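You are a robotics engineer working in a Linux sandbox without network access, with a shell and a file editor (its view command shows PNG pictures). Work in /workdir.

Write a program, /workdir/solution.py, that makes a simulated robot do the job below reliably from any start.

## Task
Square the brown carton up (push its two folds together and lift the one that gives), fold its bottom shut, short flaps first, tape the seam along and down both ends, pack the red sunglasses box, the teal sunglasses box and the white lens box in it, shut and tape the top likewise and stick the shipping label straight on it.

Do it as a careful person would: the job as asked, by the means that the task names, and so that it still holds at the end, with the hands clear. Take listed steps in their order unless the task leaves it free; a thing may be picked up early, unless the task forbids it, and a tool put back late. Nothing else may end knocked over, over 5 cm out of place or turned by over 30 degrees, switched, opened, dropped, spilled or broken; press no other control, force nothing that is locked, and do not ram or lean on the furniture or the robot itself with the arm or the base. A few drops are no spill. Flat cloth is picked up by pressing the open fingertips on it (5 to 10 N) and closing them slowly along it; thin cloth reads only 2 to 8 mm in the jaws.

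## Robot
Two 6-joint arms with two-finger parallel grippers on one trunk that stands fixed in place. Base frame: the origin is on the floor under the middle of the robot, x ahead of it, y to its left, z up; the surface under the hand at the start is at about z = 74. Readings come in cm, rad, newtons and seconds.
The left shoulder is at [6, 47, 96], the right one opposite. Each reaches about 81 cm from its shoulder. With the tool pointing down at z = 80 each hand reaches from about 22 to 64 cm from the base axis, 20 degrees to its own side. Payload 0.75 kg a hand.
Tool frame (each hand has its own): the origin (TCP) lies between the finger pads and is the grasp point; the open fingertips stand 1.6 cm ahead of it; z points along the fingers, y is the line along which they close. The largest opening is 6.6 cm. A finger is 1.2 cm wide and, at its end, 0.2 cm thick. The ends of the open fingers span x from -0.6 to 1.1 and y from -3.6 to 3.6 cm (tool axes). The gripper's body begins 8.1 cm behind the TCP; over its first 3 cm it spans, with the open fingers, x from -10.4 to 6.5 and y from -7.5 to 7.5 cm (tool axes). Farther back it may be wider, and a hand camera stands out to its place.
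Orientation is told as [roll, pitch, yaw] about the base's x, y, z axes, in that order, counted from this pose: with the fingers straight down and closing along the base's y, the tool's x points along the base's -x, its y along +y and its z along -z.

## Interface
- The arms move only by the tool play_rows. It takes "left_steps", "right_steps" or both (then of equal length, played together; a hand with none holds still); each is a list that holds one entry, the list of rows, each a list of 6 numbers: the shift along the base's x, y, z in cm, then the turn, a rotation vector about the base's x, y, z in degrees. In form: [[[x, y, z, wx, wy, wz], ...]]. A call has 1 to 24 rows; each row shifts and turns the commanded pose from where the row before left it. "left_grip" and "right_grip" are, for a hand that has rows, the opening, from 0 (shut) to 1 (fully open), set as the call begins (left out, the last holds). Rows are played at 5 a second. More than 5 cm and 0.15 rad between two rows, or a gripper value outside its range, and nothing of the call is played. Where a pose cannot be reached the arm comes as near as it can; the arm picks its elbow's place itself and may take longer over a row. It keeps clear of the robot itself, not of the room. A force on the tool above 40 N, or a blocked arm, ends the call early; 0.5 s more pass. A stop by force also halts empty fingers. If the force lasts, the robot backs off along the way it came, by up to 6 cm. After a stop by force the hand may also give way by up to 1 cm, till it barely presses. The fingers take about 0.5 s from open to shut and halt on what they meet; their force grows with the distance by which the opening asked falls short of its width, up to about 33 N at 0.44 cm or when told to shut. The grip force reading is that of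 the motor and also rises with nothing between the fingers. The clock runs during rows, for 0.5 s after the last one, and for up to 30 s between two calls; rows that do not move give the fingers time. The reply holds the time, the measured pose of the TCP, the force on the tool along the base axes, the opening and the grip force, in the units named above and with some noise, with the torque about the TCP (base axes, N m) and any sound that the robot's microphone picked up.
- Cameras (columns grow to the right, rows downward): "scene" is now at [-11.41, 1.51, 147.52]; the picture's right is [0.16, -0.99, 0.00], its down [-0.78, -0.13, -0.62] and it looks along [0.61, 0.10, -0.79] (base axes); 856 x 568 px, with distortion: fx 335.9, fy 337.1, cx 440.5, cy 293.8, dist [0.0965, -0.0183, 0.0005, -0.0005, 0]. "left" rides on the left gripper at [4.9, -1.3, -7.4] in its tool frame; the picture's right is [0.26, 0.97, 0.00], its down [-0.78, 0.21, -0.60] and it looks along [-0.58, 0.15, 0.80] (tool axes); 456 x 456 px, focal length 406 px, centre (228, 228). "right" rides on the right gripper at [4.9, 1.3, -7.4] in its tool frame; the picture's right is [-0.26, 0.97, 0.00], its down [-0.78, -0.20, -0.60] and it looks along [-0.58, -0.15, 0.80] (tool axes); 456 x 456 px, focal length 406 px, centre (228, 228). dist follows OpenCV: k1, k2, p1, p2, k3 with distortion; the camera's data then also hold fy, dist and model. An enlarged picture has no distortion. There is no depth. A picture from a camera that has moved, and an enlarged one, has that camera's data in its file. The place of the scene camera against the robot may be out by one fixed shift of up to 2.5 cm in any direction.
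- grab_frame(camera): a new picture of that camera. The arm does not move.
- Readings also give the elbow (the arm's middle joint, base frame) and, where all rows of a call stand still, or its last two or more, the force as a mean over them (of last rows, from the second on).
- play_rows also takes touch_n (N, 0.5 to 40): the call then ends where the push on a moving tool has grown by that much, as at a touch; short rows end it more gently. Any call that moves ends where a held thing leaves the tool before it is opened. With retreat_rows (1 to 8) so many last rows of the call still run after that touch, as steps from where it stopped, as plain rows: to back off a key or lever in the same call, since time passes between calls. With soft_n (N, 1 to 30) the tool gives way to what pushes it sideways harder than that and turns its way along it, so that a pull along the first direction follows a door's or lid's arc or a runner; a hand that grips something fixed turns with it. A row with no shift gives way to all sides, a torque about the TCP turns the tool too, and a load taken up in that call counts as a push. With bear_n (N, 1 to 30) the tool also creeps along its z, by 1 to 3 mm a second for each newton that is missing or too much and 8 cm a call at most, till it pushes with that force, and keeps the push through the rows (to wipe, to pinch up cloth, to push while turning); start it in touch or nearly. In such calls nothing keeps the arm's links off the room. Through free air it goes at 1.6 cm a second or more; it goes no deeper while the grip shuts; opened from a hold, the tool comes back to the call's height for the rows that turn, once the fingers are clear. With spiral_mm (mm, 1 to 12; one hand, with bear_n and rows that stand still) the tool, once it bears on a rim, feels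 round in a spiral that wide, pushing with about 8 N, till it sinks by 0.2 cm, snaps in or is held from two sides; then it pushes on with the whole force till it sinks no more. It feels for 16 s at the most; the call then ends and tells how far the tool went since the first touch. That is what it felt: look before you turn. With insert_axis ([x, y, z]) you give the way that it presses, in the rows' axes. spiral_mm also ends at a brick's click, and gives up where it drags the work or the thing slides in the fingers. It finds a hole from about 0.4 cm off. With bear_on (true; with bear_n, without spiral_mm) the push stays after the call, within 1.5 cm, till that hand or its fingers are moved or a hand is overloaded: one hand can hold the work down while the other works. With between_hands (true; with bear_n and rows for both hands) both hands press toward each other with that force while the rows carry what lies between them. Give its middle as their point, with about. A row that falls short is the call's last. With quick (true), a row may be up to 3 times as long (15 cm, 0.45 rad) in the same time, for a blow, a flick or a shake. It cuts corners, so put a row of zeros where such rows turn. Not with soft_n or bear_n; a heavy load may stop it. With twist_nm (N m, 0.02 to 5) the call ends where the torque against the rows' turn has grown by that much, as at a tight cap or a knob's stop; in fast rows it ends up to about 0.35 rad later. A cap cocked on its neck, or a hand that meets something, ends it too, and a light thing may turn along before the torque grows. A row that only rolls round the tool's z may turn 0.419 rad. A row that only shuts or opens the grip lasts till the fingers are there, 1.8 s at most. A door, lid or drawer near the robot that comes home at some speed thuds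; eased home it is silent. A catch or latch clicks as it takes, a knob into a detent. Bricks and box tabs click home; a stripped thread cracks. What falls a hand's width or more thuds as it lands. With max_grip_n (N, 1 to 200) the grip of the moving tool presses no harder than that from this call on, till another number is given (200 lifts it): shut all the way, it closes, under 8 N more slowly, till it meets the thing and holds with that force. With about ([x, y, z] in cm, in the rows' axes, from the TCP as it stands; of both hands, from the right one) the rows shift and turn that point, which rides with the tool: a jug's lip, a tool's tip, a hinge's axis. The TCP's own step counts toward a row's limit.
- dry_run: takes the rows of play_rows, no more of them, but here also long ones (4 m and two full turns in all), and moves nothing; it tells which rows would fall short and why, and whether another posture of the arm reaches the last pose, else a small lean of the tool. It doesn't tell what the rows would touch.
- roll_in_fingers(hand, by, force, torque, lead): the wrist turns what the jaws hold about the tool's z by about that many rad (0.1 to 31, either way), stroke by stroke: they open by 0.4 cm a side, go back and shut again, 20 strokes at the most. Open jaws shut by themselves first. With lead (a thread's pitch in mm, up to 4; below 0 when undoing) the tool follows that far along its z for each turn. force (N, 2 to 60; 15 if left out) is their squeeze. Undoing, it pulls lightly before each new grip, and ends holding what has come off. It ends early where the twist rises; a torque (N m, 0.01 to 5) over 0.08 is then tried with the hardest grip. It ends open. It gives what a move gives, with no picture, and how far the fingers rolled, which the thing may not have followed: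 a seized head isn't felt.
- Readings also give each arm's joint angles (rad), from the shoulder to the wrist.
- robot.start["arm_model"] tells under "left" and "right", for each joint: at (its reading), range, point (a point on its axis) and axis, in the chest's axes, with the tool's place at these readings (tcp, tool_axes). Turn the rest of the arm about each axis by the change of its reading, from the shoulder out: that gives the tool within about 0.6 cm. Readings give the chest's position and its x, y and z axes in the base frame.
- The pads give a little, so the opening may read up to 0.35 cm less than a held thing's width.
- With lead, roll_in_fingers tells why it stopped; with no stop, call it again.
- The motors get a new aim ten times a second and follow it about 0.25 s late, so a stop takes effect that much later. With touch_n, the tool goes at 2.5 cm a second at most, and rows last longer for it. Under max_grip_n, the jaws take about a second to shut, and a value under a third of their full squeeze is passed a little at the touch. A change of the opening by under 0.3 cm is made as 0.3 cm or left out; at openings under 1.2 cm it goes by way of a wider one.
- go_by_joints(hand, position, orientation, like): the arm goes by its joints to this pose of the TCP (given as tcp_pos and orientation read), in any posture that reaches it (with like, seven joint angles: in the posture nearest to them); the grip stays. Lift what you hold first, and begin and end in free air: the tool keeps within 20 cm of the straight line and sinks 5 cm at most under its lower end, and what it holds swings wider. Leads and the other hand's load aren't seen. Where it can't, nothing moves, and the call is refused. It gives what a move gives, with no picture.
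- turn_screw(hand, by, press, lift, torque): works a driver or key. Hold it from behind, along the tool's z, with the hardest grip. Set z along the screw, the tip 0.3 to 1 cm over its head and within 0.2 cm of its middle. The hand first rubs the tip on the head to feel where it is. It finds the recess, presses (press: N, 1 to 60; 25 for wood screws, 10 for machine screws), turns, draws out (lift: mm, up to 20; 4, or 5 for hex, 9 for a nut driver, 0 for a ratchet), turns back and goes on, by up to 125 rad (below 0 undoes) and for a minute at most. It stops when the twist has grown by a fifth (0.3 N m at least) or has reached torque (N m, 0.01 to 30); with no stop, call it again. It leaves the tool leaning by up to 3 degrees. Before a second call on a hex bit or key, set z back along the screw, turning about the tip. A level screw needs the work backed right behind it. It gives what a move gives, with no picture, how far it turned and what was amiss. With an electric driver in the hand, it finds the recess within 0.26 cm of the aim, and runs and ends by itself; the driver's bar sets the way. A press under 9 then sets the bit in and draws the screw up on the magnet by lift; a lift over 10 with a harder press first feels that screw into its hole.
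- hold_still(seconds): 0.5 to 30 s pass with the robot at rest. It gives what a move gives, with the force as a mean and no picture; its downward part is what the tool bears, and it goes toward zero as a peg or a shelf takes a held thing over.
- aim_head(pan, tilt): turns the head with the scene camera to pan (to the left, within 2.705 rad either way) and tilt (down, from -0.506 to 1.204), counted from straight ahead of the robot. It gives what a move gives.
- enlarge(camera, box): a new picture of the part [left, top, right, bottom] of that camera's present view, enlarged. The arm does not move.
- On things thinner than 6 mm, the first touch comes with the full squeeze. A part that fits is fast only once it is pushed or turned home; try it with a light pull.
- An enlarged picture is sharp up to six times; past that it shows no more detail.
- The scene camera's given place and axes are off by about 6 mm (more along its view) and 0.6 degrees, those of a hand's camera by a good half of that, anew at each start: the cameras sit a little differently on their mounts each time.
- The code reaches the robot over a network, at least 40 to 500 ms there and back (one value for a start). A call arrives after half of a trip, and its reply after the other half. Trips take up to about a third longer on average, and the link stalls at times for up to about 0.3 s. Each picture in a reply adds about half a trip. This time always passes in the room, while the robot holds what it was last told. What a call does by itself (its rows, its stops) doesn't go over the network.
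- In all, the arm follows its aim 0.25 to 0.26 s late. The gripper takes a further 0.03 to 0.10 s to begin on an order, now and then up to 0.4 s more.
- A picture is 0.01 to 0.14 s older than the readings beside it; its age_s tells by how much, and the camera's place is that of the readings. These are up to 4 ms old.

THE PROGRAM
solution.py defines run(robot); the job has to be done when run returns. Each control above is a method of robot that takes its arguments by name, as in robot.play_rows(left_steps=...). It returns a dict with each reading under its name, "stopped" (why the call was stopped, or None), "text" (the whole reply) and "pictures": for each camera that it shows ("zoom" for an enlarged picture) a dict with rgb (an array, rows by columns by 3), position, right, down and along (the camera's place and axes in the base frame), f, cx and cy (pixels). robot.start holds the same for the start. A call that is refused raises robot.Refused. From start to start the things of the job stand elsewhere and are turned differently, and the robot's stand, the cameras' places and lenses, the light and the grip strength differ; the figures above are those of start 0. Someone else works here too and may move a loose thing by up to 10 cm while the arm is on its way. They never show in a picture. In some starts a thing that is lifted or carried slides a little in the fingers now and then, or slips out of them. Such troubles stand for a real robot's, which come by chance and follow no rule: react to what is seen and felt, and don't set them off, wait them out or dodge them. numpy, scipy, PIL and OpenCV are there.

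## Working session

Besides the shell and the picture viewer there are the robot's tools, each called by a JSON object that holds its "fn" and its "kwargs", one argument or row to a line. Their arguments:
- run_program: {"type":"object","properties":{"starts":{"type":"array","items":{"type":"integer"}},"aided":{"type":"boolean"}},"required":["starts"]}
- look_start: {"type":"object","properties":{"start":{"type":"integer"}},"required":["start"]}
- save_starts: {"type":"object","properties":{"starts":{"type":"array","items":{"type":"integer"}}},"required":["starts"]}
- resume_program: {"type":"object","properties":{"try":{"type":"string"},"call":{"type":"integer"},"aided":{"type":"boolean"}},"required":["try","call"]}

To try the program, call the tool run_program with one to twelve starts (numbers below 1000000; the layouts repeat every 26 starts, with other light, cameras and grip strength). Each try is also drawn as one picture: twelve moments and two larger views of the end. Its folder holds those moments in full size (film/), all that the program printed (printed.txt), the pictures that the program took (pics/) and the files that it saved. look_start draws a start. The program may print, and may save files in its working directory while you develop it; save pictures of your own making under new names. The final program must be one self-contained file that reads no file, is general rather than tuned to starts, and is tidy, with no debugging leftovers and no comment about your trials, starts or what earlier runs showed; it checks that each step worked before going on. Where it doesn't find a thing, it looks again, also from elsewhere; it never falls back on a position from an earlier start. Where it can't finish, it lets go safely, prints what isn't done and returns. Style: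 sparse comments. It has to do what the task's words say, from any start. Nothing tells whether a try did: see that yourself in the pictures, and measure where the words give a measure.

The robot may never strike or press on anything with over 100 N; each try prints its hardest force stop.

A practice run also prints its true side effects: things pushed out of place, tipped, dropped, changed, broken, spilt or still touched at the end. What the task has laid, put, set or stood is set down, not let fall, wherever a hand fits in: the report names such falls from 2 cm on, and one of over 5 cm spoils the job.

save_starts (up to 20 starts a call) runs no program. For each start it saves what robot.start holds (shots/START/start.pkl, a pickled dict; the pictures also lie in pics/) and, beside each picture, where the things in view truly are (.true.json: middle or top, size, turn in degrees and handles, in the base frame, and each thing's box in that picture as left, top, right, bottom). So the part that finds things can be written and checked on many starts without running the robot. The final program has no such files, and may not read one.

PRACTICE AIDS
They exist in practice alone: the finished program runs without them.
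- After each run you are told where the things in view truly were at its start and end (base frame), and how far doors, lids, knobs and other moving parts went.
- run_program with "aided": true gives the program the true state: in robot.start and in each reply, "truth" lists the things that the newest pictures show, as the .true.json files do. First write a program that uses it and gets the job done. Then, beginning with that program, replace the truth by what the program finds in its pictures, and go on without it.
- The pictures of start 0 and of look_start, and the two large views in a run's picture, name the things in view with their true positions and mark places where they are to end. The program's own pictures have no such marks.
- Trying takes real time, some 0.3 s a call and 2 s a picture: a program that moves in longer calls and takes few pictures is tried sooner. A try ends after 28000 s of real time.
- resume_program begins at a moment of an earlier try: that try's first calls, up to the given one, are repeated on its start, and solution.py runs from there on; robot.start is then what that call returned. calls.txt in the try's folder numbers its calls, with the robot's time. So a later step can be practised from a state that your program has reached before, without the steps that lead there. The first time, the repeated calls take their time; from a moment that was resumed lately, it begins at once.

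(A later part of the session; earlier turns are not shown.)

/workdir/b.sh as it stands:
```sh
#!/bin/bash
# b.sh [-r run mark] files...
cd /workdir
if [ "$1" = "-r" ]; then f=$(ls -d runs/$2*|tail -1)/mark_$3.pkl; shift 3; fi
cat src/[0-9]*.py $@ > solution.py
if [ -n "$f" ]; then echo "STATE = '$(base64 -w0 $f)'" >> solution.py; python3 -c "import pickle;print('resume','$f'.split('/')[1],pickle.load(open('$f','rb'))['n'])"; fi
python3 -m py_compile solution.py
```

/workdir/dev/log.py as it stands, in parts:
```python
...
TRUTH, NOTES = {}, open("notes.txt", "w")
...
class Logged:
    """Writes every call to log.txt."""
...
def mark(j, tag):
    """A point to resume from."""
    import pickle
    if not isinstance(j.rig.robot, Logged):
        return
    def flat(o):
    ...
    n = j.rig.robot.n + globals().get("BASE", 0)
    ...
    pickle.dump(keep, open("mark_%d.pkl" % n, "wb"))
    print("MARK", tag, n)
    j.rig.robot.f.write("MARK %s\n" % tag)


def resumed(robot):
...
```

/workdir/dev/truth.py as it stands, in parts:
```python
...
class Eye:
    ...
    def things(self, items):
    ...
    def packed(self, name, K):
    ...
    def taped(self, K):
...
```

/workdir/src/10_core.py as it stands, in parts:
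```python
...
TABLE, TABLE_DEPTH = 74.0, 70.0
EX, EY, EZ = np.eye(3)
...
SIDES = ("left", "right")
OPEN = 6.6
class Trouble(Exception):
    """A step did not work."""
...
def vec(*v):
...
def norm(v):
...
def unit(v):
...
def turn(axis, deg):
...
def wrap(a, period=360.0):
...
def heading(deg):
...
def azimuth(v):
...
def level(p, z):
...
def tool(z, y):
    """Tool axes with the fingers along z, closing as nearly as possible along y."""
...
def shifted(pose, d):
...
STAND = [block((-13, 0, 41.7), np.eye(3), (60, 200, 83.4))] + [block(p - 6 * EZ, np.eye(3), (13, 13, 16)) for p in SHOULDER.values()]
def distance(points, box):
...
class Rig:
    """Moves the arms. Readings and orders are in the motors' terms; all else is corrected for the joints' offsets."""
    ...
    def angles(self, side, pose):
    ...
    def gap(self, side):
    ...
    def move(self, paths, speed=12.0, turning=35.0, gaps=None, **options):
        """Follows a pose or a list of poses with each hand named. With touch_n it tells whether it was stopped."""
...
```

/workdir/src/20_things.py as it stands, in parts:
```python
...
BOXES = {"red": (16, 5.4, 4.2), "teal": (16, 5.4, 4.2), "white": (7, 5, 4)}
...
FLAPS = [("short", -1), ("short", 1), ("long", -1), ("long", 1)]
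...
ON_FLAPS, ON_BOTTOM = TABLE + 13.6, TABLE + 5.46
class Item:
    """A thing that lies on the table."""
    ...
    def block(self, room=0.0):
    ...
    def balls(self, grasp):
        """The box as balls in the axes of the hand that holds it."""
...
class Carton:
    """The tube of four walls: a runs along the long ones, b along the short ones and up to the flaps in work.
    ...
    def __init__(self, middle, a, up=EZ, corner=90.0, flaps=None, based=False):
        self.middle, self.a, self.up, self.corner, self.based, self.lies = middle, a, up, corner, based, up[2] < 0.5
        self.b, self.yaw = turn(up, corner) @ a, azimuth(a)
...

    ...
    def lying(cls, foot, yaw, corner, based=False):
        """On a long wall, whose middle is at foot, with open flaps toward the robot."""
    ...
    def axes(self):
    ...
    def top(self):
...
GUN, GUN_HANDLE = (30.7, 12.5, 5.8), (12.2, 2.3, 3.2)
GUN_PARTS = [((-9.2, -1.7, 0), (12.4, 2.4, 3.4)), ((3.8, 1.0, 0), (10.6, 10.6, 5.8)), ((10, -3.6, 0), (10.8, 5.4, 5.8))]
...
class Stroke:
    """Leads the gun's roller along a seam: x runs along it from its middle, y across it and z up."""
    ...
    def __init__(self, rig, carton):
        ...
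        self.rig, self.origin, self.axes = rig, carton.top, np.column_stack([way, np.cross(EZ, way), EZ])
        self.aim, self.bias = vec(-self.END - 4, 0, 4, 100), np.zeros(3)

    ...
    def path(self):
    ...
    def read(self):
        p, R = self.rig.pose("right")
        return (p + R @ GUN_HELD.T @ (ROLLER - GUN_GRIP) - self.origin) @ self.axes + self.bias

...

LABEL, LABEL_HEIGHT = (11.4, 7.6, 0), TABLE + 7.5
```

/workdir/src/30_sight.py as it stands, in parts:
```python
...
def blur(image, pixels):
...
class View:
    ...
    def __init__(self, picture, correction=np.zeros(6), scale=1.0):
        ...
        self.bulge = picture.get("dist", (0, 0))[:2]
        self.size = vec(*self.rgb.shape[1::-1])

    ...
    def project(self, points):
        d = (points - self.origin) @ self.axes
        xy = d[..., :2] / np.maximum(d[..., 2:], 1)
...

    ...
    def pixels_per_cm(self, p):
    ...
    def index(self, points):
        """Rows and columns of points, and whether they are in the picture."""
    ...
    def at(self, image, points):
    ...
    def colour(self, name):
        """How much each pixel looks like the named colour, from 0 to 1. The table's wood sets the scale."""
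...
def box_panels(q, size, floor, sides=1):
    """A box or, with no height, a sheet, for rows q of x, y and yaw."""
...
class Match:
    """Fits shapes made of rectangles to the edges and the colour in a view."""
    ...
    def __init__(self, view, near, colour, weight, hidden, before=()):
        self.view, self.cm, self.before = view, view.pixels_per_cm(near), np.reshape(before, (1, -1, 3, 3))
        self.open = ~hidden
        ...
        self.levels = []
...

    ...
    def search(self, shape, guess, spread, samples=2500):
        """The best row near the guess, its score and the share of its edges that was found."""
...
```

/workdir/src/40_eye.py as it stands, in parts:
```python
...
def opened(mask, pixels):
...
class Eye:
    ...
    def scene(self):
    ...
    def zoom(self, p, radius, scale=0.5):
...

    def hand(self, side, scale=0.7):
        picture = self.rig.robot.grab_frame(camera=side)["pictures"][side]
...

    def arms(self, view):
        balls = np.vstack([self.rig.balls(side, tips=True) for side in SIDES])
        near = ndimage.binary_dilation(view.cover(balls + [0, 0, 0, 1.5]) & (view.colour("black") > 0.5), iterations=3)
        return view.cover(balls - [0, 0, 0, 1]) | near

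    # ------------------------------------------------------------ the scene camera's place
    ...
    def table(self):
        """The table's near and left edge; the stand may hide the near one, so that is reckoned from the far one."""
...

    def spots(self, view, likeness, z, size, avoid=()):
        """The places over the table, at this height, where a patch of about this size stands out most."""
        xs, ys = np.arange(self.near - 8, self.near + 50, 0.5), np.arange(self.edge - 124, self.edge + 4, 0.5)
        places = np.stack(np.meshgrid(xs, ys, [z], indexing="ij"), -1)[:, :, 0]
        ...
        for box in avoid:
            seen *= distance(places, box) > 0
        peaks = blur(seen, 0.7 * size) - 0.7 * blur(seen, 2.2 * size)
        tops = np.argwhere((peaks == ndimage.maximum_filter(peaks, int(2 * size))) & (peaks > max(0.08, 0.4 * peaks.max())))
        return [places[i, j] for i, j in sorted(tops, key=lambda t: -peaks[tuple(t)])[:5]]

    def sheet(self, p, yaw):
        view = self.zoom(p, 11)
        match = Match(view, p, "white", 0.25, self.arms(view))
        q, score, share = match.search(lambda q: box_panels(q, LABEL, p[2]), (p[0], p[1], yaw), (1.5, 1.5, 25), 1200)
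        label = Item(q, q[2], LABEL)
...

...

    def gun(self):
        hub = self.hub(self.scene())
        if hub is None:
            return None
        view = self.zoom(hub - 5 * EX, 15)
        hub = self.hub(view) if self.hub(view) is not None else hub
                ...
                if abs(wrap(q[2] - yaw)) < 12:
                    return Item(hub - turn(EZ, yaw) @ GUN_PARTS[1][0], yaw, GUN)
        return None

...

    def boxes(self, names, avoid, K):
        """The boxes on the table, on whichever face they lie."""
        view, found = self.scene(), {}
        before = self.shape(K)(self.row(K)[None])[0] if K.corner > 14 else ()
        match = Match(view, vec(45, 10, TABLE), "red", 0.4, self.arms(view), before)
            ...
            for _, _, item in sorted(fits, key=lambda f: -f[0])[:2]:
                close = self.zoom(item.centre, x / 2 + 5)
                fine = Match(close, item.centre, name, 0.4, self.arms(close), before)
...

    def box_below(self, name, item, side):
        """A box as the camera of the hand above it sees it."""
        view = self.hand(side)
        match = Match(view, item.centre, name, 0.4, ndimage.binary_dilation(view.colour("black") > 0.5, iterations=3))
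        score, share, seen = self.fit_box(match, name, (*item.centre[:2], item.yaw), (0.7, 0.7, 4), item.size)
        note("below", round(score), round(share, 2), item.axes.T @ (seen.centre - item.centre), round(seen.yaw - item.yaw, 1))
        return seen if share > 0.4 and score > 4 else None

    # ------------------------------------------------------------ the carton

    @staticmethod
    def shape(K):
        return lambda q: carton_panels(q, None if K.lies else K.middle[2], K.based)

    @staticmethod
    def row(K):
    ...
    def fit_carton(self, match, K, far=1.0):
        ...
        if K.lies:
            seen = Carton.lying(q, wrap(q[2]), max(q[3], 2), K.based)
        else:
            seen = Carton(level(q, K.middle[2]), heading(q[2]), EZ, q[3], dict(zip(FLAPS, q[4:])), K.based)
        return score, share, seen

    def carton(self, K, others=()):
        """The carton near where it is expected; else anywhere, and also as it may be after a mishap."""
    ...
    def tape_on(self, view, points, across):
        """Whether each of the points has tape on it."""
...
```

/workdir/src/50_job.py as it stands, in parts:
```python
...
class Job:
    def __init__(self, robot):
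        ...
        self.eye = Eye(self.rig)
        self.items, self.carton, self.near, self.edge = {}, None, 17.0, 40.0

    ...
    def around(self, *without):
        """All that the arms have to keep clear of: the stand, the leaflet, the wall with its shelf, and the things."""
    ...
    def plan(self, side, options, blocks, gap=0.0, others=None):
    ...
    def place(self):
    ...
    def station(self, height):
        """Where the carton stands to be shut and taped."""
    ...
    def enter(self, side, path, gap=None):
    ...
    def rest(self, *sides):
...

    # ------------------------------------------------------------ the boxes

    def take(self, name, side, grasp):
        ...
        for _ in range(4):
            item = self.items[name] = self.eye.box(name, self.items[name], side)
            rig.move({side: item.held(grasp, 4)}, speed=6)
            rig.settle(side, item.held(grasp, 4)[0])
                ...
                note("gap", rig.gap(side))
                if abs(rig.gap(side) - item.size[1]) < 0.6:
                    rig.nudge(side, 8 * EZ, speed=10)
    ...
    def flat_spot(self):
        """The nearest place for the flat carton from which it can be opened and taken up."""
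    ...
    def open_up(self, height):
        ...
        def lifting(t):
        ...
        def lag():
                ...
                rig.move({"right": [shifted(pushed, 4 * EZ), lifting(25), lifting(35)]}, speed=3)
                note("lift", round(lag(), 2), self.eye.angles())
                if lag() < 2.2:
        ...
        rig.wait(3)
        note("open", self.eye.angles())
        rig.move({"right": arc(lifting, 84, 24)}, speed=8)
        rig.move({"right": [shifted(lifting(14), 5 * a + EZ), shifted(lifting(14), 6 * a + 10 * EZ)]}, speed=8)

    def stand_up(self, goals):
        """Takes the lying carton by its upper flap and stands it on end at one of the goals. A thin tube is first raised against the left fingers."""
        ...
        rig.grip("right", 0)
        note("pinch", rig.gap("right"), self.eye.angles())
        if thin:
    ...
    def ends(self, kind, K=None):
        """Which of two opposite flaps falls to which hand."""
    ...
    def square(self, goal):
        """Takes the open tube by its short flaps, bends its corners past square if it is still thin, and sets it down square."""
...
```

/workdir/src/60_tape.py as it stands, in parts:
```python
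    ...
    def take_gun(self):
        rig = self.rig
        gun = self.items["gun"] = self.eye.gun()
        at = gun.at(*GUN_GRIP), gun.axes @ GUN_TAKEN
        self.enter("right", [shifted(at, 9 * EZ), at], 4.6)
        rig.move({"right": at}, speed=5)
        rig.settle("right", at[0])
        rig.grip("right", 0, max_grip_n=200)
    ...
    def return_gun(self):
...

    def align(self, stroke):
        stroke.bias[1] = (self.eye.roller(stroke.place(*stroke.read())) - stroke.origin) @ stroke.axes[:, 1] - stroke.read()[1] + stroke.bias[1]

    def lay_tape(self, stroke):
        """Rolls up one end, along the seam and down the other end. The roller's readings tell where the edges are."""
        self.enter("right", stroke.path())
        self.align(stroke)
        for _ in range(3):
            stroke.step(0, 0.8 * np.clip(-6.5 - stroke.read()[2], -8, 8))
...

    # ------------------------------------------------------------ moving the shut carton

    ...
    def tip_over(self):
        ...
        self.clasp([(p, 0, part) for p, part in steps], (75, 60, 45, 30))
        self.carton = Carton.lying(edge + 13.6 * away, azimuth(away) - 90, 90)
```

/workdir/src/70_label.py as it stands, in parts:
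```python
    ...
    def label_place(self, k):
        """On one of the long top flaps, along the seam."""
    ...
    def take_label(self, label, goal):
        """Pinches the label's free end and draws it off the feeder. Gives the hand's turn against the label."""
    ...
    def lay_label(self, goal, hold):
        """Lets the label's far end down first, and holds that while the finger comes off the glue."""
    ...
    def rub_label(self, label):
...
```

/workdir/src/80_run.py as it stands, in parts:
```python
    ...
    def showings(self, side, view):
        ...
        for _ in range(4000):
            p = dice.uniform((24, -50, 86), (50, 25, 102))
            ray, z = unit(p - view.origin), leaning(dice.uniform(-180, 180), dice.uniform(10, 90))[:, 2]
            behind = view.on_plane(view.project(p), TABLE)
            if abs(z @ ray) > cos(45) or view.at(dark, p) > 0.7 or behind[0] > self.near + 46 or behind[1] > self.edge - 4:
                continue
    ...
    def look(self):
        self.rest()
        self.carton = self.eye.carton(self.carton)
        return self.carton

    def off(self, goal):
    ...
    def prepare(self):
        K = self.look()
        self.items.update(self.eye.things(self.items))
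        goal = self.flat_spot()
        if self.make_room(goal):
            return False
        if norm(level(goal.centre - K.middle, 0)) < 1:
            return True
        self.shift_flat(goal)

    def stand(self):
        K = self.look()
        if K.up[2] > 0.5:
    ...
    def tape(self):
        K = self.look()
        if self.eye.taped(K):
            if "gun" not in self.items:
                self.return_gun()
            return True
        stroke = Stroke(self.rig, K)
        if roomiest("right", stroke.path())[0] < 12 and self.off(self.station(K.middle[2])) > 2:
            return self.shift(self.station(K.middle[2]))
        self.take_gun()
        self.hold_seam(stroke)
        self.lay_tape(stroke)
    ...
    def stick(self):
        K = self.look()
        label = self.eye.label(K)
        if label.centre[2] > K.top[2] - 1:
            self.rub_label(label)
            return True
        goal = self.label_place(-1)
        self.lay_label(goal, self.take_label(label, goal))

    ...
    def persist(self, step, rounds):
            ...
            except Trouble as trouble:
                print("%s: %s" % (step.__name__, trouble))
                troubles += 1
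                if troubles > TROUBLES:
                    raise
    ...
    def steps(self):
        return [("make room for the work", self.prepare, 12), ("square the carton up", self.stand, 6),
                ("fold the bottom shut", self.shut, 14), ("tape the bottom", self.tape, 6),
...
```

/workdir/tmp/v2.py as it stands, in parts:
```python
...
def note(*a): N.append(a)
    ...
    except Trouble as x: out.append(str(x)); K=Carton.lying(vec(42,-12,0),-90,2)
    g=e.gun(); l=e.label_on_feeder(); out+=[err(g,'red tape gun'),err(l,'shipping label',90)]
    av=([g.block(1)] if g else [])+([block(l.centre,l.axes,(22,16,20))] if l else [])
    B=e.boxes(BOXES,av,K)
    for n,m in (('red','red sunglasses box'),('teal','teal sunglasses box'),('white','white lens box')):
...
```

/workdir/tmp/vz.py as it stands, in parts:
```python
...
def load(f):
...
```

View /workdir/tmp/m.png

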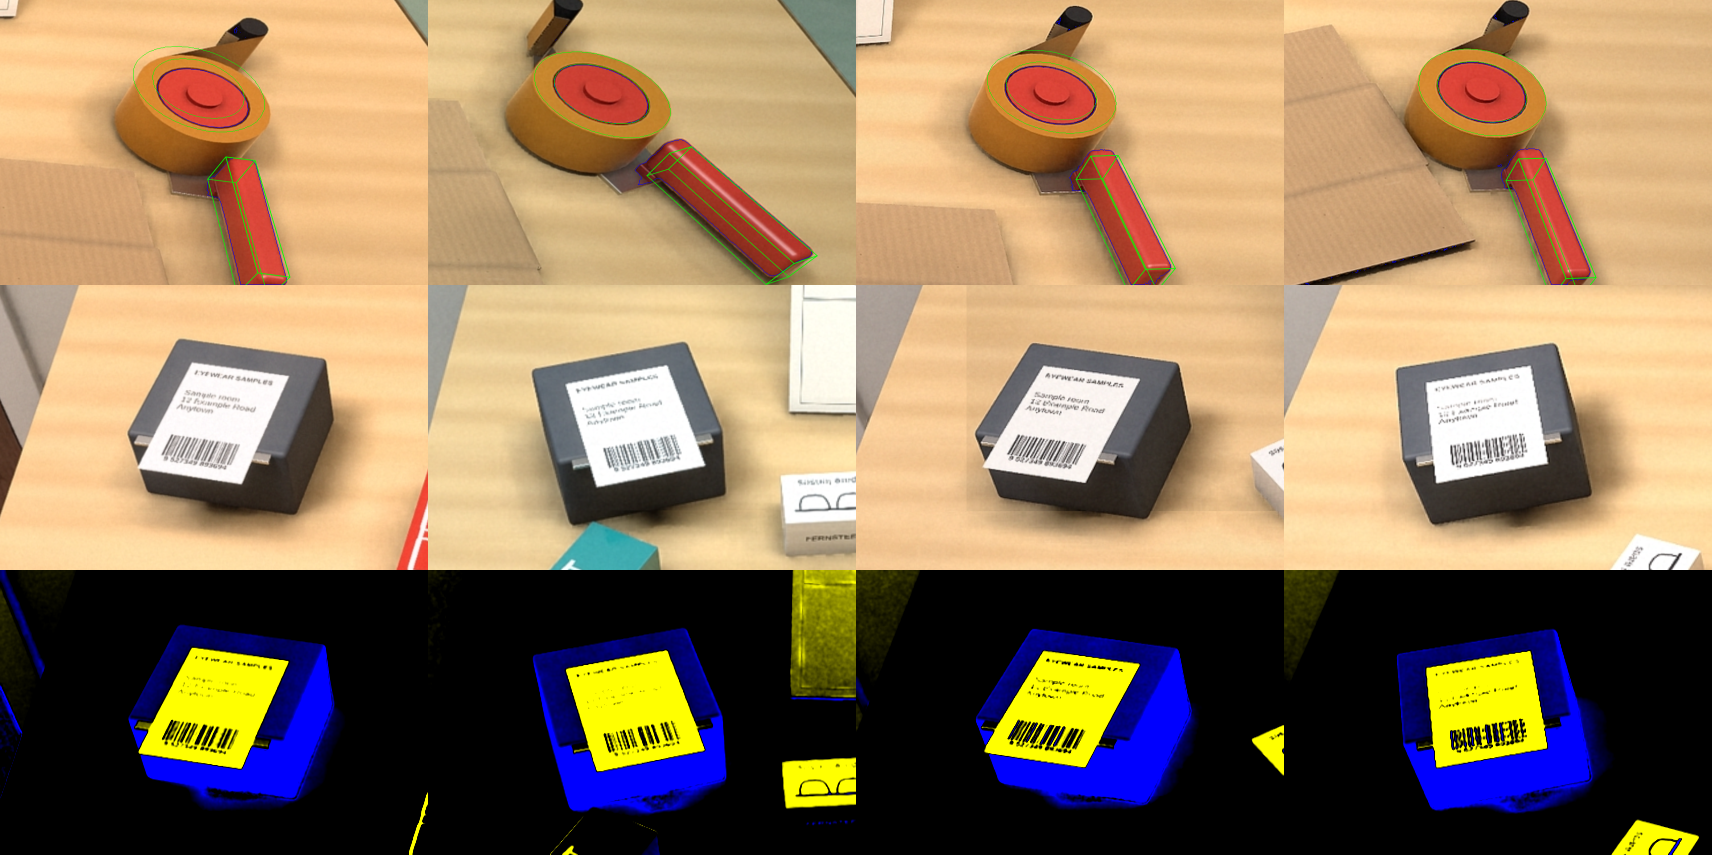

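```bash
cd /workdir; python3 - <<'EOF'
import re
def rep(a,b,n=1):
    global s
    assert s.count(a)>=1,a
    s=s.replace(a,b) if n==0 else s.replace(a,b,n)
f='src/20_things.py'; s=open(f).read()
rep("self.middle, self.a, self.up, self.corner, self.based, self.lies = middle, a, up, corner, based, up[2] < 0.5","self.middle, self.a, self.up, self.corner, self.lies = middle, a, up, corner, up[2] < 0.5\n        self.based = based if self.lies else middle[2] == ON_BOTTOM")
rep("LABEL, LABEL_HEIGHT = (11.4, 7.6, 0), TABLE + 7.5","LABEL, LABEL_HEIGHT, FEEDER = (11.4, 7.6, 0), TABLE + 7.5, (14.4, 12, 7.6)")
rep("self.aim, self.bias = vec(-self.END - 4, 0, 4, 100), np.zeros(3)","self.aim = vec(-self.END - 4, 0, 4, 100)")
rep(" @ self.axes + self.bias"," @ self.axes")
open(f,'w').write(s)

f='src/30_sight.py'; s=open(f).read()
rep("        self.size = vec(*self.rgb.shape[1::-1])","        self.size, self.whole = vec(*self.rgb.shape[1::-1]), \"dist\" in picture")
rep("        self.view, self.cm, self.before = view, view.pixels_per_cm(near), np.reshape(before, (1, -1, 3, 3))",
"""        middle, _, half = STAND[0]
        self.view, self.cm = view, view.pixels_per_cm(near)
        self.before = np.reshape([(middle + half * EZ, half * EX, half * EY), *before], (1, -1, 3, 3))""")
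open(f,'w').write(s)

f='src/40_eye.py'; s=open(f).read()
rep('''    def hand(self, side''','''    def closer(self, view, p, radius):
        return self.zoom(p, radius) if view.whole else view

    def hand(self, side''')
rep('''        balls = np.vstack([self.rig.balls(side, tips=True) for side in SIDES])
''','''        balls = np.vstack([self.rig.balls(side, tips=True) for side in SIDES])
        if view.origin[0] > 0:
            return ndimage.binary_dilation(view.colour("black") > 0.7, iterations=3)
''')
a=s.index('    def sheet'); b=s.index('    def hub')
s=s[:a]+'''    def sheet(self, view, p, yaw):
        view = self.closer(view, p, 11)
        match = Match(view, p, "white", 0.25, self.arms(view) & (view.origin[0] < 0))
        q, score, share = match.search(lambda q: box_panels(q, LABEL, p[2]), (p[0], p[1], yaw), (1.5, 1.5, 25), 1200)
        label = Item(q, q[2], LABEL)
        label.centre[2] = p[2]
        note("sheet", q, score, share)
        return label if share > 0.55 and score > 20 else None

    def label_on_feeder(self, view):
        dark = view.colour("black")

        def framed(p):
            return min(max(view.at(dark, p + (2, k * y, 0)) for y in (4, 4.7, 5.4, 6.1)) for k in (-1, 1))

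        spots = [p for p in self.spots(view, view.colour("white"), LABEL_HEIGHT, 8) if framed(p) > 0.1]
        return next(filter(None, (self.sheet(view, p, 0) for p in spots)), None)

    def label_on(self, K):
        view = self.scene()
        spots = self.spots(view, view.colour("white"), K.top[2], 8, within=block(K.top, K.axes, (26, 19, 2)))
        return self.sheet(view, spots[0], K.yaw) if spots else None

'''+s[b:]
rep("def spots(self, view, likeness, z, size, avoid=()):","def spots(self, view, likeness, z, size, avoid=(), within=None):")
rep('''            seen *= distance(places, box) > 0
''','''            seen *= distance(places, box) > 0
        if within:
            seen *= distance(places, within) < 0
''')
rep("np.arange(self.near - 8, self.near + 50, 0.5)","np.arange(self.near - 8, self.near + 48, 0.5)")
rep('''    def gun(self):
        hub = self.hub(self.scene())
''','''    def gun(self, view):
        hub = self.hub(view)
''')
rep("view = self.zoom(hub - 5 * EX, 15)","view = self.closer(view, hub - 5 * EX, 15)")
rep('''                    return Item(hub - turn(EZ, yaw) @ GUN_PARTS[1][0], yaw, GUN)''','''                    return Item(hub - turn(EZ, q[2]) @ GUN_PARTS[1][0], q[2], GUN)''')
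rep('''    def boxes(self, names, avoid, K):
        """The boxes on the table, on whichever face they lie."""
        view, found = self.scene(), {}
''','''    def boxes(self, view, names, avoid, K):
        """The boxes on the table, on whichever face they lie."""
        found = {}
''')
rep("close = self.zoom(item.centre, x / 2 + 5)","close = self.closer(view, item.centre, x / 2 + 5)")
rep('ndimage.binary_dilation(view.colour("black") > 0.5, iterations=3))\n        score','self.arms(view))\n        score')
rep('''        return seen if share > 0.4 and score > 4 else None
''','''        return seen if share > 0.4 and score > 4 else None

    def inside(self, view, K):
        """The boxes that are to be seen in the open carton."""
        grid = K.middle + np.array(list(product(np.arange(-11, 11.1, 0.5), np.arange(-7.5, 7.6, 0.5), [-0.8]))) @ K.axes.T
        areas = {name: 0.25 * view.at(opened(view.colour(name) > 0.5, view.pixels_per_cm(K.middle) * 0.6), grid).sum() for name in BOXES}
        note("inside", areas)
        return {name for name, area in areas.items() if area > 5}
''')
rep('''            seen = Carton.lying(q, wrap(q[2]), max(q[3], 2), K.based)
''','''            seen, share = Carton.lying(q, wrap(q[2]), max(q[3], 2), K.based), share / np.interp(q[3], [6, 14], [0.62, 1])
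''')
rep("dict(zip(FLAPS, q[4:])), K.based)","dict(zip(FLAPS, q[4:])))")
open(f,'w').write(s)

f='src/50_job.py'; s=open(f).read()
rep("        self.items, self.carton, self.near, self.edge = {}, None, 17.0, 40.0","        self.near, self.edge = 17.0, 40.0\n        self.items, self.packed, self.carton, self.label, self.taped = {}, set(), None, None, 0")
rep('''    # ------------------------------------------------------------ the boxes
''','''    def peek(self, side, target, toward=EZ, far=32):
        """The view of a hand's camera onto a point, from about this direction."""
        k = 1 if side == "left" else -1
        lens, sight = vec(4.9, -1.3 * k, -7.4), tool(vec(-0.58, 0.15 * k, 0.8), EY)
        options = []
        for (yaw, tilt), roll in product([(0, 0), *product(range(0, 360, 60), (0.2, 0.5))], range(0, 360, 45)):
            R = tool(-toward - tilt * heading(yaw), heading(roll))
            options.append((3 * tilt, [(target - far * R[:, 2] - R @ sight.T @ lens, R @ sight.T)]))
        self.enter(side, self.plan(side, options, self.around(), OPEN), OPEN)
        return self.eye.hand(side)

    def views(self, side):
        """The scene camera's view, and then others from a hand over its half of the table."""
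        yield self.eye.scene()
        for x, y in product((14, 34), (14, 36) if side == "left" else (92, 70)):
            try:
                yield self.peek(side, vec(self.near + x, self.edge - y, TABLE), far=40)
            except NoWay:
                continue

    def find(self, side, what, finder):
        for view in self.views(side):
            found = finder(view)
            if found:
                return found
        raise Trouble("%s isn't to be seen" % what)

    def find_gun(self):
        self.items["gun"] = self.find("right", "the tape gun", self.eye.gun)

    def find_label(self):
        self.label = self.find("left", "the label", self.eye.label_on_feeder)
        self.items["feeder"] = Item(self.label.at(1.4, 0, 0), self.label.yaw, FEEDER)

    def find_boxes(self):
        K, missing = self.carton, set(BOXES) - self.packed
        avoid = [self.items[name].block(1.5) for name in ("gun", "feeder")] + [block(K.middle, K.axes, (24, 17, 11))] * (not K.lies)

        def finder(view):
            found = self.eye.boxes(view, sorted(missing), avoid, K)
            self.items.update(found)
            missing.difference_update(found)
            return not missing

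        self.find("left", "a box", finder)

    # ------------------------------------------------------------ the boxes
''')
rep('''            item = self.items[name] = self.eye.box(name, self.items[name], side)
''','''            item = self.eye.box_below(name, self.items[name], side)
            if item is None or norm(item.centre - self.items[name].centre) > 2:
                raise Trouble("the %s box has been moved" % name)
''')
rep('''                if abs(rig.gap(side) - item.size[1]) < 0.6:''','''                if min(abs(rig.gap(side) + 0.1 - width) for width in BOXES[name][1:]) < 0.6:''')
rep('''        note("pinch", rig.gap("right"), self.eye.angles())''','''        note("pinch", rig.gap("right"))''')
rep('''note("lift", round(lag(), 2), self.eye.angles())''','''note("lift", round(lag(), 2))''')
rep('''        note("open", self.eye.angles())\n''','')
rep('''        rig.move({"right": [shifted(lifting(14), 5 * a + EZ), shifted(lifting(14), 6 * a + 10 * EZ)]}, speed=8)
''','''        rig.move({"right": [shifted(lifting(14), 5 * a + EZ), shifted(lifting(14), 6 * a + 10 * EZ)]}, speed=8)
        self.carton = Carton.lying(K.foot, K.yaw, 20)
''')
open(f,'w').write(s)

f='src/60_tape.py'; s=open(f).read()
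rep('gun = self.items["gun"] = self.eye.gun()','self.find_gun()\n        gun = self.items["gun"]')
rep('''        rig.move({"right": at}, speed=5)
        rig.settle''','''        hub = self.eye.hub(self.eye.hand("right"))
        note("hub", hub, gun.at(*GUN_PARTS[1][0]))
        if hub is None or norm(level(hub - gun.at(*GUN_PARTS[1][0]), 0)) > 2:
            raise Trouble("the tape gun has been moved")
        rig.move({"right": at}, speed=5)
        rig.settle''')
a=s.index('    def align'); b=s.index('    def lay_tape'); s=s[:a]+s[b:]
rep('        self.align(stroke)\n        for _','        for _'); rep('                self.align(stroke)\n','')
rep('''    # ------------------------------------------------------------ moving the shut''','''    def tape_holds(self, stroke):
        """Whether there is tape all along the seam and down both ends."""
        way, across, _ = stroke.axes.T
        view, end = self.eye.zoom(stroke.origin, 20), Carton.LONG + Carton.BOARD
        found = self.eye.tape_on(view, [stroke.place(x, 0, 0) for x in range(-11, 12, 2)] + [stroke.place(end, 0, -z) for z in (1, 3)], across)
        if found.all():
            view = self.peek("right", stroke.place(-end, 0, -2), unit(EZ - way), 24)
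            found = self.eye.tape_on(view, [stroke.place(-end, 0, -z) for z in (1, 3)], across)
        note("tape", found.astype(int))
        return found.all()

    # ------------------------------------------------------------ moving the shut''')
rep("azimuth(away) - 90, 90)","azimuth(away) - 90, 90, True)")
open(f,'w').write(s)

f='src/80_run.py'; s=open(f).read()
rep("p = dice.uniform((24, -50, 86), (50, 25, 102))","p = dice.uniform((24, -60, 86), (50, 25, 102))")
rep("behind[1] > self.edge - 4:","not 4 < self.edge - behind[1] < 116:")
rep('''        self.carton = self.eye.carton(self.carton)
        return self.carton
''','''        others = [Carton.lying(self.place, -90, 90 if self.taped else 20, self.taped > 0), self.station(ON_BOTTOM if self.taped else ON_FLAPS)]
        self.carton = self.eye.carton(self.carton or Carton.lying(self.place, -90, 2), others[:1 + (self.carton is not None)])
        return self.carton
''')
rep('''        self.items.update(self.eye.things(self.items))
        goal = self.flat_spot()''','''        self.find_gun()
        self.find_label()
        self.find_boxes()
        goal = self.flat_spot()''')
rep('''        if self.eye.taped(K):
            if "gun" not in self.items:
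                self.return_gun()
            return True
        stroke = Stroke(self.rig, K)
''','''        stroke = Stroke(self.rig, K)
        if self.tape_holds(stroke):
            self.taped += 1
            return True
''')
rep('''        self.look()
        self.items.update(self.eye.things(self.items))
        missing = [name for name in BOXES if not self.eye.packed(name, self.carton)]
        if not missing:
            return True
        if self.off(self.packing_place) > 3:
            return self.square(self.packing_place)
''','''        K = self.look()
        if self.off(self.packing_place) > 3 and len(self.packed) < len(BOXES):
            return self.square(self.packing_place)
        if set(BOXES) - set(self.items):
            self.packed = self.eye.inside(self.peek("left", K.middle, far=28), K)
            self.rest()
        missing = [name for name in BOXES if name not in self.packed]
        if not missing:
            return True
        self.find_boxes()
''')
rep('''        label = self.eye.label(K)
        if label.centre[2] > K.top[2] - 1:
            self.rub_label(label)
            return True
        goal = self.label_place(-1)
        self.lay_label(goal, self.take_label(label, goal))''','''        label = self.eye.label_on(K)
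        if label:
            self.rub_label(label)
            return True
        self.find_label()
        goal = self.label_place(-1)
        self.lay_label(goal, self.take_label(self.label, goal))''')
rep('''return [("make room''','''return [("find the hands in the camera's view", self.calibrate, 2), ("make room''')
open(f,'w').write(s)

f='dev/log.py'; s=open(f).read()
s+='''

def show(self, tag, p=None, r=24):
    t = {k.replace(" flap", "").replace("bottom", "B").replace("top", "T"): round(v["now"]) for k, v in TRUTH.items() if "now" in v and v["n"] >= self.rig.robot.n - 3}
    if any(w in tag for w in SHOW):
        self.zoom(vec(42, -10, 85) if p is None else p, r)
        note("show", tag, self.rig.robot.n)


Eye.show, SHOW, TROUBLES, LAST = show, (), 2, 99
_persist_look = Job.look


def look(self):
    K = _persist_look(self)
    t = TRUTH.get("brown carton", {})
    a = {k.split()[0][0] + k.split()[1][0]: round(v["now"]) for k, v in TRUTH.items() if "now" in v and v["n"] >= self.rig.robot.n - 2}
    note("LOOK", self.rig.robot.n + globals().get("BASE", 0), "lies" if K.lies else "z%.0f" % K.middle[2], Eye.row(K).round(1), "| truth", t.get("centre"), t.get("yaw"), str(a).replace("'", "").replace(": ", ""))
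    return K


Job.look = look


def run(robot):
    import time
    j = resumed(robot) if "STATE" in globals() else Job(Logged(robot))
    try:
        for i, (what, step, rounds) in enumerate(j.steps()):
            if getattr(j, "stage", 0) <= i <= LAST:
                j.stage = i
                j.persist(step, rounds)
        j.rest()
        print("DONE")
    except Trouble as trouble:
        print("FAILED", what, trouble)
    print("cpu", round(time.process_time()))
'''
rep('''    print("MARK", tag, n)\n''','''    note("MARK", tag, n)\n''')
open(f,'w').write(s)
f='src/80_run.py'; s=open(f).read()
rep('''                print("%s: %s" % (step.__name__, trouble))
''','''                print("%s: %s" % (step.__name__, trouble))
                note("TROUBLE", self.rig.robot.n, trouble)
''')
open(f,'w').write(s)
EOF
sed -i 's/g=e.gun(); l=e.label_on_feeder()/g=e.gun(e.scene()); l=e.label_on_feeder(e.scene())/; s/e.boxes(BOXES,av,K)/e.boxes(e.scene(),BOXES,av,K)/' tmp/v2.py; python3 tmp/v2.py; python3 -c "
import json;print(json.load(open('/workdir/runs/079_start3/pics/000_scene.json')).keys(), json.load(open('/workdir/runs/079_start3/pics/000_left.json')).keys())"; ./b.sh dev/log.py
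```

```text
077_start0 (25.5, 50.75) [0.4 0.1 0.5 2. ] [-0.2  0.   0.5] ('ship', False, True) [ 0.  -0.3  1.2] [-0.1 -0.   0. ] [0.1 0.  0. ]
079_start3 (20.25, 35.0) [ 0.4  0.  -0.5  2. ] [-1.3  0.1 -0.7] ('ship', False, True) [ 0.3 -0.3 -0.3] [ 0.4 -0.2 -1.7] [-0.  -0.5  0.1]
079_start4 (20.75, 31.0) [ 0.5 -0.3 -0.5  2. ] [-0.1  0.   0.6] ('ship', False, True) [0.1 0.4 0.4] [0.1 0.5 0.9] [ 0.2  0.3 -0.7]
079_start6 (20.25, 45.5) [0.7 0.3 0.5 2. ] [-0.6  0.2  1.3] [0.1 0.1 1.7] [ 0.1  0.1 -0.6] [ 0.  0. -0.] [0.1 0.  0.3]
dict_keys(['position', 'right', 'down', 'along', 'f', 'cx', 'cy', 'fy', 'dist', 'model', 'age_s']) dict_keys(['position', 'right', 'down', 'along', 'f', 'cx', 'cy', 'age_s'])
```

```bash
cd /workdir; cat > tmp/v6.py <<'EOF'
exec(open('/workdir/tmp/rec.py').read())
for d in sorted(glob.glob('runs/079*/data.pkl'))+['runs/077_start0/data.pkl']:
    d=d[:-9]; r=R(d); e=Eye(Rig(r)); e.correction=pickle.load(open(d+'/true.pkl','rb')) if os.path.exists(d+'/true.pkl') else r.d['correction']; e.table(); T=r.T
    v=e.scene(); p=e.spots(v,v.colour('white'),LABEL_HEIGHT,8)[0]; dark=v.colour('black')
    print(p,[[round(float(v.at(dark,p+(2,k*y,0))),2) for y in (4,4.7,5.4,6.1)] for k in (-1,1)],[round(float(v.at(dark,p+(-3.5,0,-z))),2) for z in range(0,8)]); e.sheet(v,p,0)
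EOF
python3 tmp/v6.py
```

```text
[50.75 18.   81.5 ] [[0.0, 0.0, 0.04, 0.11], [0.0, 0.0, 0.0, 0.0]] [0.0, 0.0, 0.0, 0.0, 1.0, 1.0, 1.0, 0.62]
   sheet [50.46 17.83 -9.69] 37.972764910284866 0.8924464490486549
[ 68.25 -18.5   81.5 ] [[0.0, 0.0, 0.0, 0.0], [0.0, 0.0, 0.0, 0.0]] [0.0, 0.0, 0.0, 0.0, 0.0, 0.0, 0.0, 0.0]
   sheet [ 65.35 -19.6    0.57] 14.901976042580564 0.3807401334578807
[57.25 27.   81.5 ] [[0.0, 0.0, 0.2, 0.26], [0.12, 0.16, 0.0, 0.0]] [0.0, 0.0, 0.0, 0.0, 1.0, 1.0, 0.87, 1.0]
   sheet [ 56.79  26.76 -10.28] 35.56532396191558 0.883071675156392
[63.   30.75 81.5 ] [[0.0, 0.01, 0.56, 0.0], [0.0, 0.0, 0.0, 0.0]] [0.0, 0.0, 0.0, 1.0, 1.0, 1.0, 1.0, 0.6]
   sheet [62.63 30.78 15.79] 31.643958226034357 0.8658198442154997
```

```bash
cd /workdir; python3 - <<'EOF'
f='src/40_eye.py'; s=open(f).read()
a=s.index('        dark = view.colour("black")\n\n        def framed'); b=s.index('        return next(filter(None, (self.sheet')
s=s[:a]+'''        dark, front = blur(view.colour("black"), 1), np.array([(-3.5, y, -z) for y in (-2, 0, 2) for z in (4, 5, 6)])
        spots = [p for p in self.spots(view, view.colour("white"), LABEL_HEIGHT, 8) if view.at(dark, p + front).mean() > 0.25]
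'''+s[b:]
s=s.replace("key=lambda t: -peaks[tuple(t)])[:5]]","key=lambda t: -peaks[tuple(t)])[:8]]")
open(f,'w').write(s)
EOF
python3 tmp/v2.py; ./b.sh dev/log.py
```

```text
077_start0 (25.5, 50.75) [0.4 0.1 0.5 2. ] [-0.2  0.   0.5] [0.  0.2 0.8] [ 0.  -0.3  1.2] [-0.1 -0.   0. ] [0.1 0.  0. ]
079_start3 (20.25, 35.0) [ 0.4  0.  -0.5  2. ] [-1.3  0.1 -0.7] [ 0.4 -0.5  1.3] [ 0.3 -0.3 -0.3] [ 0.4 -0.2 -1.7] [-0.  -0.5  0.1]
079_start4 (20.75, 31.0) [ 0.5 -0.3 -0.5  2. ] [-0.1  0.   0.6] [0.2 0.3 1.5] [0.1 0.4 0.4] [0.1 0.4 0.7] [ 0.2  0.3 -0.7]
079_start6 (20.25, 45.5) [0.7 0.3 0.5 2. ] [-0.6  0.2  1.3] [0.1 0.1 1.7] [ 0.1  0.1 -0.6] [ 0.  0. -0.] [0.1 0.  0.3]
```

{"fn": "run_program", "kwargs": {
  "starts": [5,3,6],
  "aided": true
}}

```text
start 5: the program ran to its end; ended at 612 s after 292 calls; force stops 0; side effects: none; picture: runs/080_start5/film.png
truly, at the start (base frame, cm): brown carton middle [49.9, -6.0, 74.2], turned -90.0 degrees; red sunglasses box middle [38.6, 12.4, 76.1], turned -156.0 degrees; brown carton inside top [45.4, -6.0, 82.8], turned -90.0 degrees; teal sunglasses box middle [40.8, 28.2, 76.1], turned 39.0 degrees; white lens box middle [66.0, 11.1, 76.0], turned -141.0 degrees; shipping label middle [65.9, 24.0, 81.5], turned -90.0 degrees; brown carton left bottom flap middle [40.9, -2.5, 74.9], turned to 0.0 degrees (shut 90.0, open 0.0); brown carton front bottom flap middle [40.5, -6.0, 74.2], turned to 0.0 degrees (shut 90.0, open 0.0); brown carton left wall middle [49.9, -2.5, 74.9], turned to 2.0 degrees (shut 90.0, open 0.0); brown carton back bottom flap middle [40.5, -23.0, 75.2], turned to 0.0 degrees (shut 90.0, open 0.0); brown carton right bottom flap middle [40.9, -26.5, 74.5], turned to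 -0.0 degrees (shut 90.0, open 0.0); label feeder middle [68.5, 24.0, 77.7], turned -90.0 degrees; brown carton back wall middle [49.9, -23.0, 75.2], turned to 178.0 degrees (shut 90.0, open 0.0); brown carton left top flap middle [58.9, -2.5, 74.9], turned to 0.0 degrees (shut 90.0, open 0.0); brown carton front top flap middle [59.3, -6.0, 74.2], turned to 0.0 degrees (shut 90.0, open 0.0); brown carton back top flap middle [59.3, -23.0, 75.2], turned to 0.0 degrees (shut 90.0, open 0.0)
truly, at the end (base frame, cm): brown carton middle [37.4, -8.4, 87.6], turned -82.0 degrees; red sunglasses box middle [41.0, 41.3, 76.1], turned 179.0 degrees; teal sunglasses box middle [40.8, 28.2, 76.1], turned 39.0 degrees; white lens box middle [55.7, 39.7, 76.0], turned 97.0 degrees; shipping label middle [65.9, 24.0, 81.5], turned -90.0 degrees; brown carton right bottom flap middle [45.6, -25.8, 96.6], turned to -0.0 degrees (shut 90.0, open 0.0); brown carton right wall middle [45.6, -25.8, 87.6], turned to 42.3 degrees (shut 90.0, open 0.0); red tape gun middle [52.3, -47.1, 76.9], turned 10.0 degrees; brown carton back bottom flap middle [50.9, -19.2, 97.0], turned to -1.4 degrees (shut 90.0, open 0.0); brown carton right top flap middle [45.7, -25.8, 78.7], turned to 0.7 degrees (shut 90.0, open 0.0)
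truly, parts that move: brown carton left bottom flap turns from 90 (shut) to 0 (open) degrees: 0 at the start, 0 to 1.6 on the way, 1.2 at the end; brown carton front bottom flap turns from 90 (shut) to 0 (open) degrees: 0 at the start, 0 to 0.3 on the way, 0.3 at the end; brown carton left wall turns from 90 (shut) to 0 (open) degrees: 2 at the start, 2 to 80.8 on the way, 42.3 at the end; brown carton back bottom flap turns from 90 (shut) to 0 (open) degrees: 0 at the start, -15.8 to 0.4 on the way, -1.4 at the end; brown carton right bottom flap turns from 90 (shut) to 0 (open) degrees: -0 at the start, -0.1 to -0 on the way, -0 at the end; brown carton back wall turns from 90 (shut) to 0 (open) degrees: 178 at the start, 99.2 to 178 on the way, 137.7 at the end; brown carton left top flap turns from 90 (shut) to 0 (open) degrees: 0 at the start, -0.9 to 0 on the way, -0.8 at the end; brown carton front top flap turns from 90 (shut) to 0 (open) degrees: 0 at the start, 0 to 1.5 on the way, 1.5 at the end
prepare: the white box has been moved
stand: stopped in row 7 (right hand): the arm was blocked; the commanded pose is now the measured one
shut: the arms find no way to work together there
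shut: the arms find no way to work together there
shut: the arms find no way to work together there
FAILED fold the bottom shut the arms find no way to work together there
cpu 44

start 3: the program ran to its end; ended at 234 s after 135 calls; force stops 0; side effects: none; picture: runs/080_start3/film.png
truly, at the start (base frame, cm): brown carton middle [36.1, -19.7, 74.2], turned -96.0 degrees; red sunglasses box middle [41.6, 1.4, 76.1], turned -11.0 degrees; brown carton inside top [31.7, -19.2, 82.8], turned -96.0 degrees; teal sunglasses box middle [32.8, 22.2, 76.1], turned 84.0 degrees; white lens box middle [60.5, -5.2, 76.0], turned 81.0 degrees; shipping label middle [50.1, 18.3, 81.5], turned -101.0 degrees; brown carton left wall middle [36.5, -16.2, 74.9], turned to 2.0 degrees (shut 90.0, open 0.0); brown carton left top flap middle [45.4, -17.2, 74.9], turned to 0.0 degrees (shut 90.0, open 0.0); brown carton left bottom flap middle [27.6, -15.2, 74.9], turned to 0.0 degrees (shut 90.0, open 0.0); brown carton front top flap middle [45.4, -20.7, 74.2], turned to 0.0 degrees (shut 90.0, open 0.0); brown carton front bottom flap middle [26.8, -18.6, 74.2], turned to 0.0 degrees (shut 90.0, open 0.0); brown carton back wall middle [34.2, -36.6, 75.2], turned to 178.0 degrees (shut 90.0, open 0.0); brown carton back top flap middle [43.6, -37.6, 75.2], turned to 0.0 degrees (shut 90.0, open 0.0); brown carton back bottom flap middle [24.9, -35.5, 75.2], turned to 0.0 degrees (shut 90.0, open 0.0); label feeder middle [52.7, 17.8, 77.7], turned -101.0 degrees; carton leaflet middle [76.3, -23.7, 87.3], turned -88.0 degrees
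truly, at the end (base frame, cm): red sunglasses box middle [41.6, 1.4, 76.1], turned -11.0 degrees; brown carton inside top [31.7, -19.2, 82.8], turned -96.0 degrees; teal sunglasses box middle [25.3, 19.4, 76.1], turned 82.0 degrees; white lens box middle [60.5, -5.2, 76.0], turned 81.0 degrees; shipping label middle [50.1, 18.3, 81.5], turned -101.0 degrees; label feeder middle [52.7, 17.8, 77.7], turned -101.0 degrees; brown carton left bottom flap middle [27.6, -15.2, 74.9], turned to 0.0 degrees (shut 90.0, open 0.0); brown carton right wall middle [33.8, -40.1, 74.5], turned to 2.0 degrees (shut 90.0, open 0.0); brown carton back bottom flap middle [24.9, -35.5, 75.2], turned to 0.0 degrees (shut 90.0, open 0.0); brown carton back wall middle [34.2, -36.6, 75.2], turned to 178.0 degrees (shut 90.0, open 0.0); brown carton right top flap middle [42.8, -41.0, 74.5], turned to -0.0 degrees (shut 90.0, open 0.0); brown carton left wall middle [36.5, -16.2, 74.9], turned to 2.0 degrees (shut 90.0, open 0.0); red tape gun middle [48.1, -55.9, 76.9], turned -10.0 degrees; brown carton back top flap middle [43.6, -37.6, 75.2], turned to 0.0 degrees (shut 90.0, open 0.0); brown carton front bottom flap middle [26.8, -18.6, 74.2], turned to 0.0 degrees (shut 90.0, open 0.0); brown carton left top flap middle [45.4, -17.2, 74.9], turned to 0.0 degrees (shut 90.0, open 0.0)
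truly, parts that move: brown carton left wall turns from 90 (shut) to 0 (open) degrees: 2 at the start, 2 to 2 on the way, 2 at the end; brown carton left top flap turns from 90 (shut) to 0 (open) degrees: 0 at the start, 0 to 0 on the way, 0 at the end; brown carton left bottom flap turns from 90 (shut) to 0 (open) degrees: 0 at the start, 0 to 0 on the way, 0 at the end; brown carton front top flap turns from 90 (shut) to 0 (open) degrees: 0 at the start, 0 to 0 on the way, 0 at the end; brown carton front bottom flap turns from 90 (shut) to 0 (open) degrees: 0 at the start, 0 to 0 on the way, 0 at the end; brown carton back wall turns from 90 (shut) to 0 (open) degrees: 178 at the start, 178 to 178 on the way, 178 at the end; brown carton back top flap turns from 90 (shut) to 0 (open) degrees: 0 at the start, 0 to 0 on the way, 0 at the end; brown carton back bottom flap turns from 90 (shut) to 0 (open) degrees: 0 at the start, 0 to 0 on the way, 0 at the end
prepare: the teal box has been moved
prepare: the teal box has been moved
prepare: the teal box has been moved
FAILED make room for the work the teal box has been moved
cpu 28

start 6: the program ran to its end; ended at 251 s after 131 calls; force stops 0; side effects: none; picture: runs/080_start6/film.png
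truly, at the start (base frame, cm): red sunglasses box middle [35.3, 15.3, 76.1], turned -17.0 degrees; brown carton inside top [29.2, -7.0, 82.8], turned -94.0 degrees; teal sunglasses box middle [34.1, 31.2, 76.1], turned 171.0 degrees; white lens box middle [56.8, 9.3, 76.0], turned 125.0 degrees; shipping label middle [56.7, 26.7, 81.5], turned -102.0 degrees; brown carton left wall middle [33.9, -3.8, 74.9], turned to 2.0 degrees (shut 90.0, open 0.0); brown carton left top flap middle [42.9, -4.4, 74.9], turned to 0.0 degrees (shut 90.0, open 0.0); brown carton front top flap middle [43.0, -8.0, 74.2], turned to 0.0 degrees (shut 90.0, open 0.0); brown carton left bottom flap middle [25.0, -3.2, 74.9], turned to 0.0 degrees (shut 90.0, open 0.0); brown carton front bottom flap middle [24.3, -6.7, 74.2], turned to 0.0 degrees (shut 90.0, open 0.0); brown carton back wall middle [32.5, -24.3, 75.2], turned to 178.0 degrees (shut 90.0, open 0.0); brown carton back top flap middle [41.9, -24.9, 75.2], turned to 0.0 degrees (shut 90.0, open 0.0); brown carton back bottom flap middle [23.2, -23.6, 75.2], turned to 0.0 degrees (shut 90.0, open 0.0); label feeder middle [59.2, 26.2, 77.7], turned -102.0 degrees; carton leaflet middle [75.2, -10.9, 87.3], turned -84.0 degrees
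truly, at the end (base frame, cm): red sunglasses box middle [35.3, 15.3, 76.1], turned -17.0 degrees; brown carton inside top [29.2, -7.0, 82.8], turned -94.0 degrees; teal sunglasses box middle [34.1, 31.2, 76.1], turned 171.0 degrees; white lens box middle [56.8, 9.3, 76.0], turned 125.0 degrees; shipping label middle [56.7, 26.7, 81.5], turned -102.0 degrees; brown carton left wall middle [33.9, -3.8, 74.9], turned to 2.0 degrees (shut 90.0, open 0.0); brown carton left bottom flap middle [25.0, -3.2, 74.9], turned to 0.0 degrees (shut 90.0, open 0.0); brown carton left top flap middle [42.9, -4.4, 74.9], turned to 0.0 degrees (shut 90.0, open 0.0); brown carton front bottom flap middle [24.3, -6.7, 74.2], turned to 0.0 degrees (shut 90.0, open 0.0); brown carton front top flap middle [43.0, -8.0, 74.2], turned to 0.0 degrees (shut 90.0, open 0.0); label feeder middle [59.2, 26.2, 77.7], turned -102.0 degrees; brown carton back wall middle [32.5, -24.3, 75.2], turned to 178.0 degrees (shut 90.0, open 0.0); brown carton right wall middle [32.3, -27.8, 74.5], turned to 2.0 degrees (shut 90.0, open 0.0); brown carton back bottom flap middle [23.2, -23.6, 75.2], turned to 0.0 degrees (shut 90.0, open 0.0); brown carton back top flap middle [41.9, -24.9, 75.2], turned to 0.0 degrees (shut 90.0, open 0.0); red tape gun middle [52.0, -44.0, 76.9], turned 2.0 degrees
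truly, parts that move: brown carton left wall turns from 90 (shut) to 0 (open) degrees: 2 at the start, 2 to 2 on the way, 2 at the end; brown carton left top flap turns from 90 (shut) to 0 (open) degrees: 0 at the start, 0 to 0 on the way, 0 at the end; brown carton front top flap turns from 90 (shut) to 0 (open) degrees: 0 at the start, 0 to 0 on the way, 0 at the end; brown carton left bottom flap turns from 90 (shut) to 0 (open) degrees: 0 at the start, 0 to 0 on the way, 0 at the end; brown carton front bottom flap turns from 90 (shut) to 0 (open) degrees: 0 at the start, 0 to 0 on the way, 0 at the end; brown carton back wall turns from 90 (shut) to 0 (open) degrees: 178 at the start, 178 to 178 on the way, 178 at the end; brown carton back top flap turns from 90 (shut) to 0 (open) degrees: 0 at the start, 0 to 0 on the way, 0 at the end; brown carton back bottom flap turns from 90 (shut) to 0 (open) degrees: 0 at the start, 0 to 0 on the way, 0 at the end
prepare: the red box has been moved
prepare: the red box has been moved
prepare: the red box has been moved
FAILED make room for the work the red box has been moved
cpu 27
```

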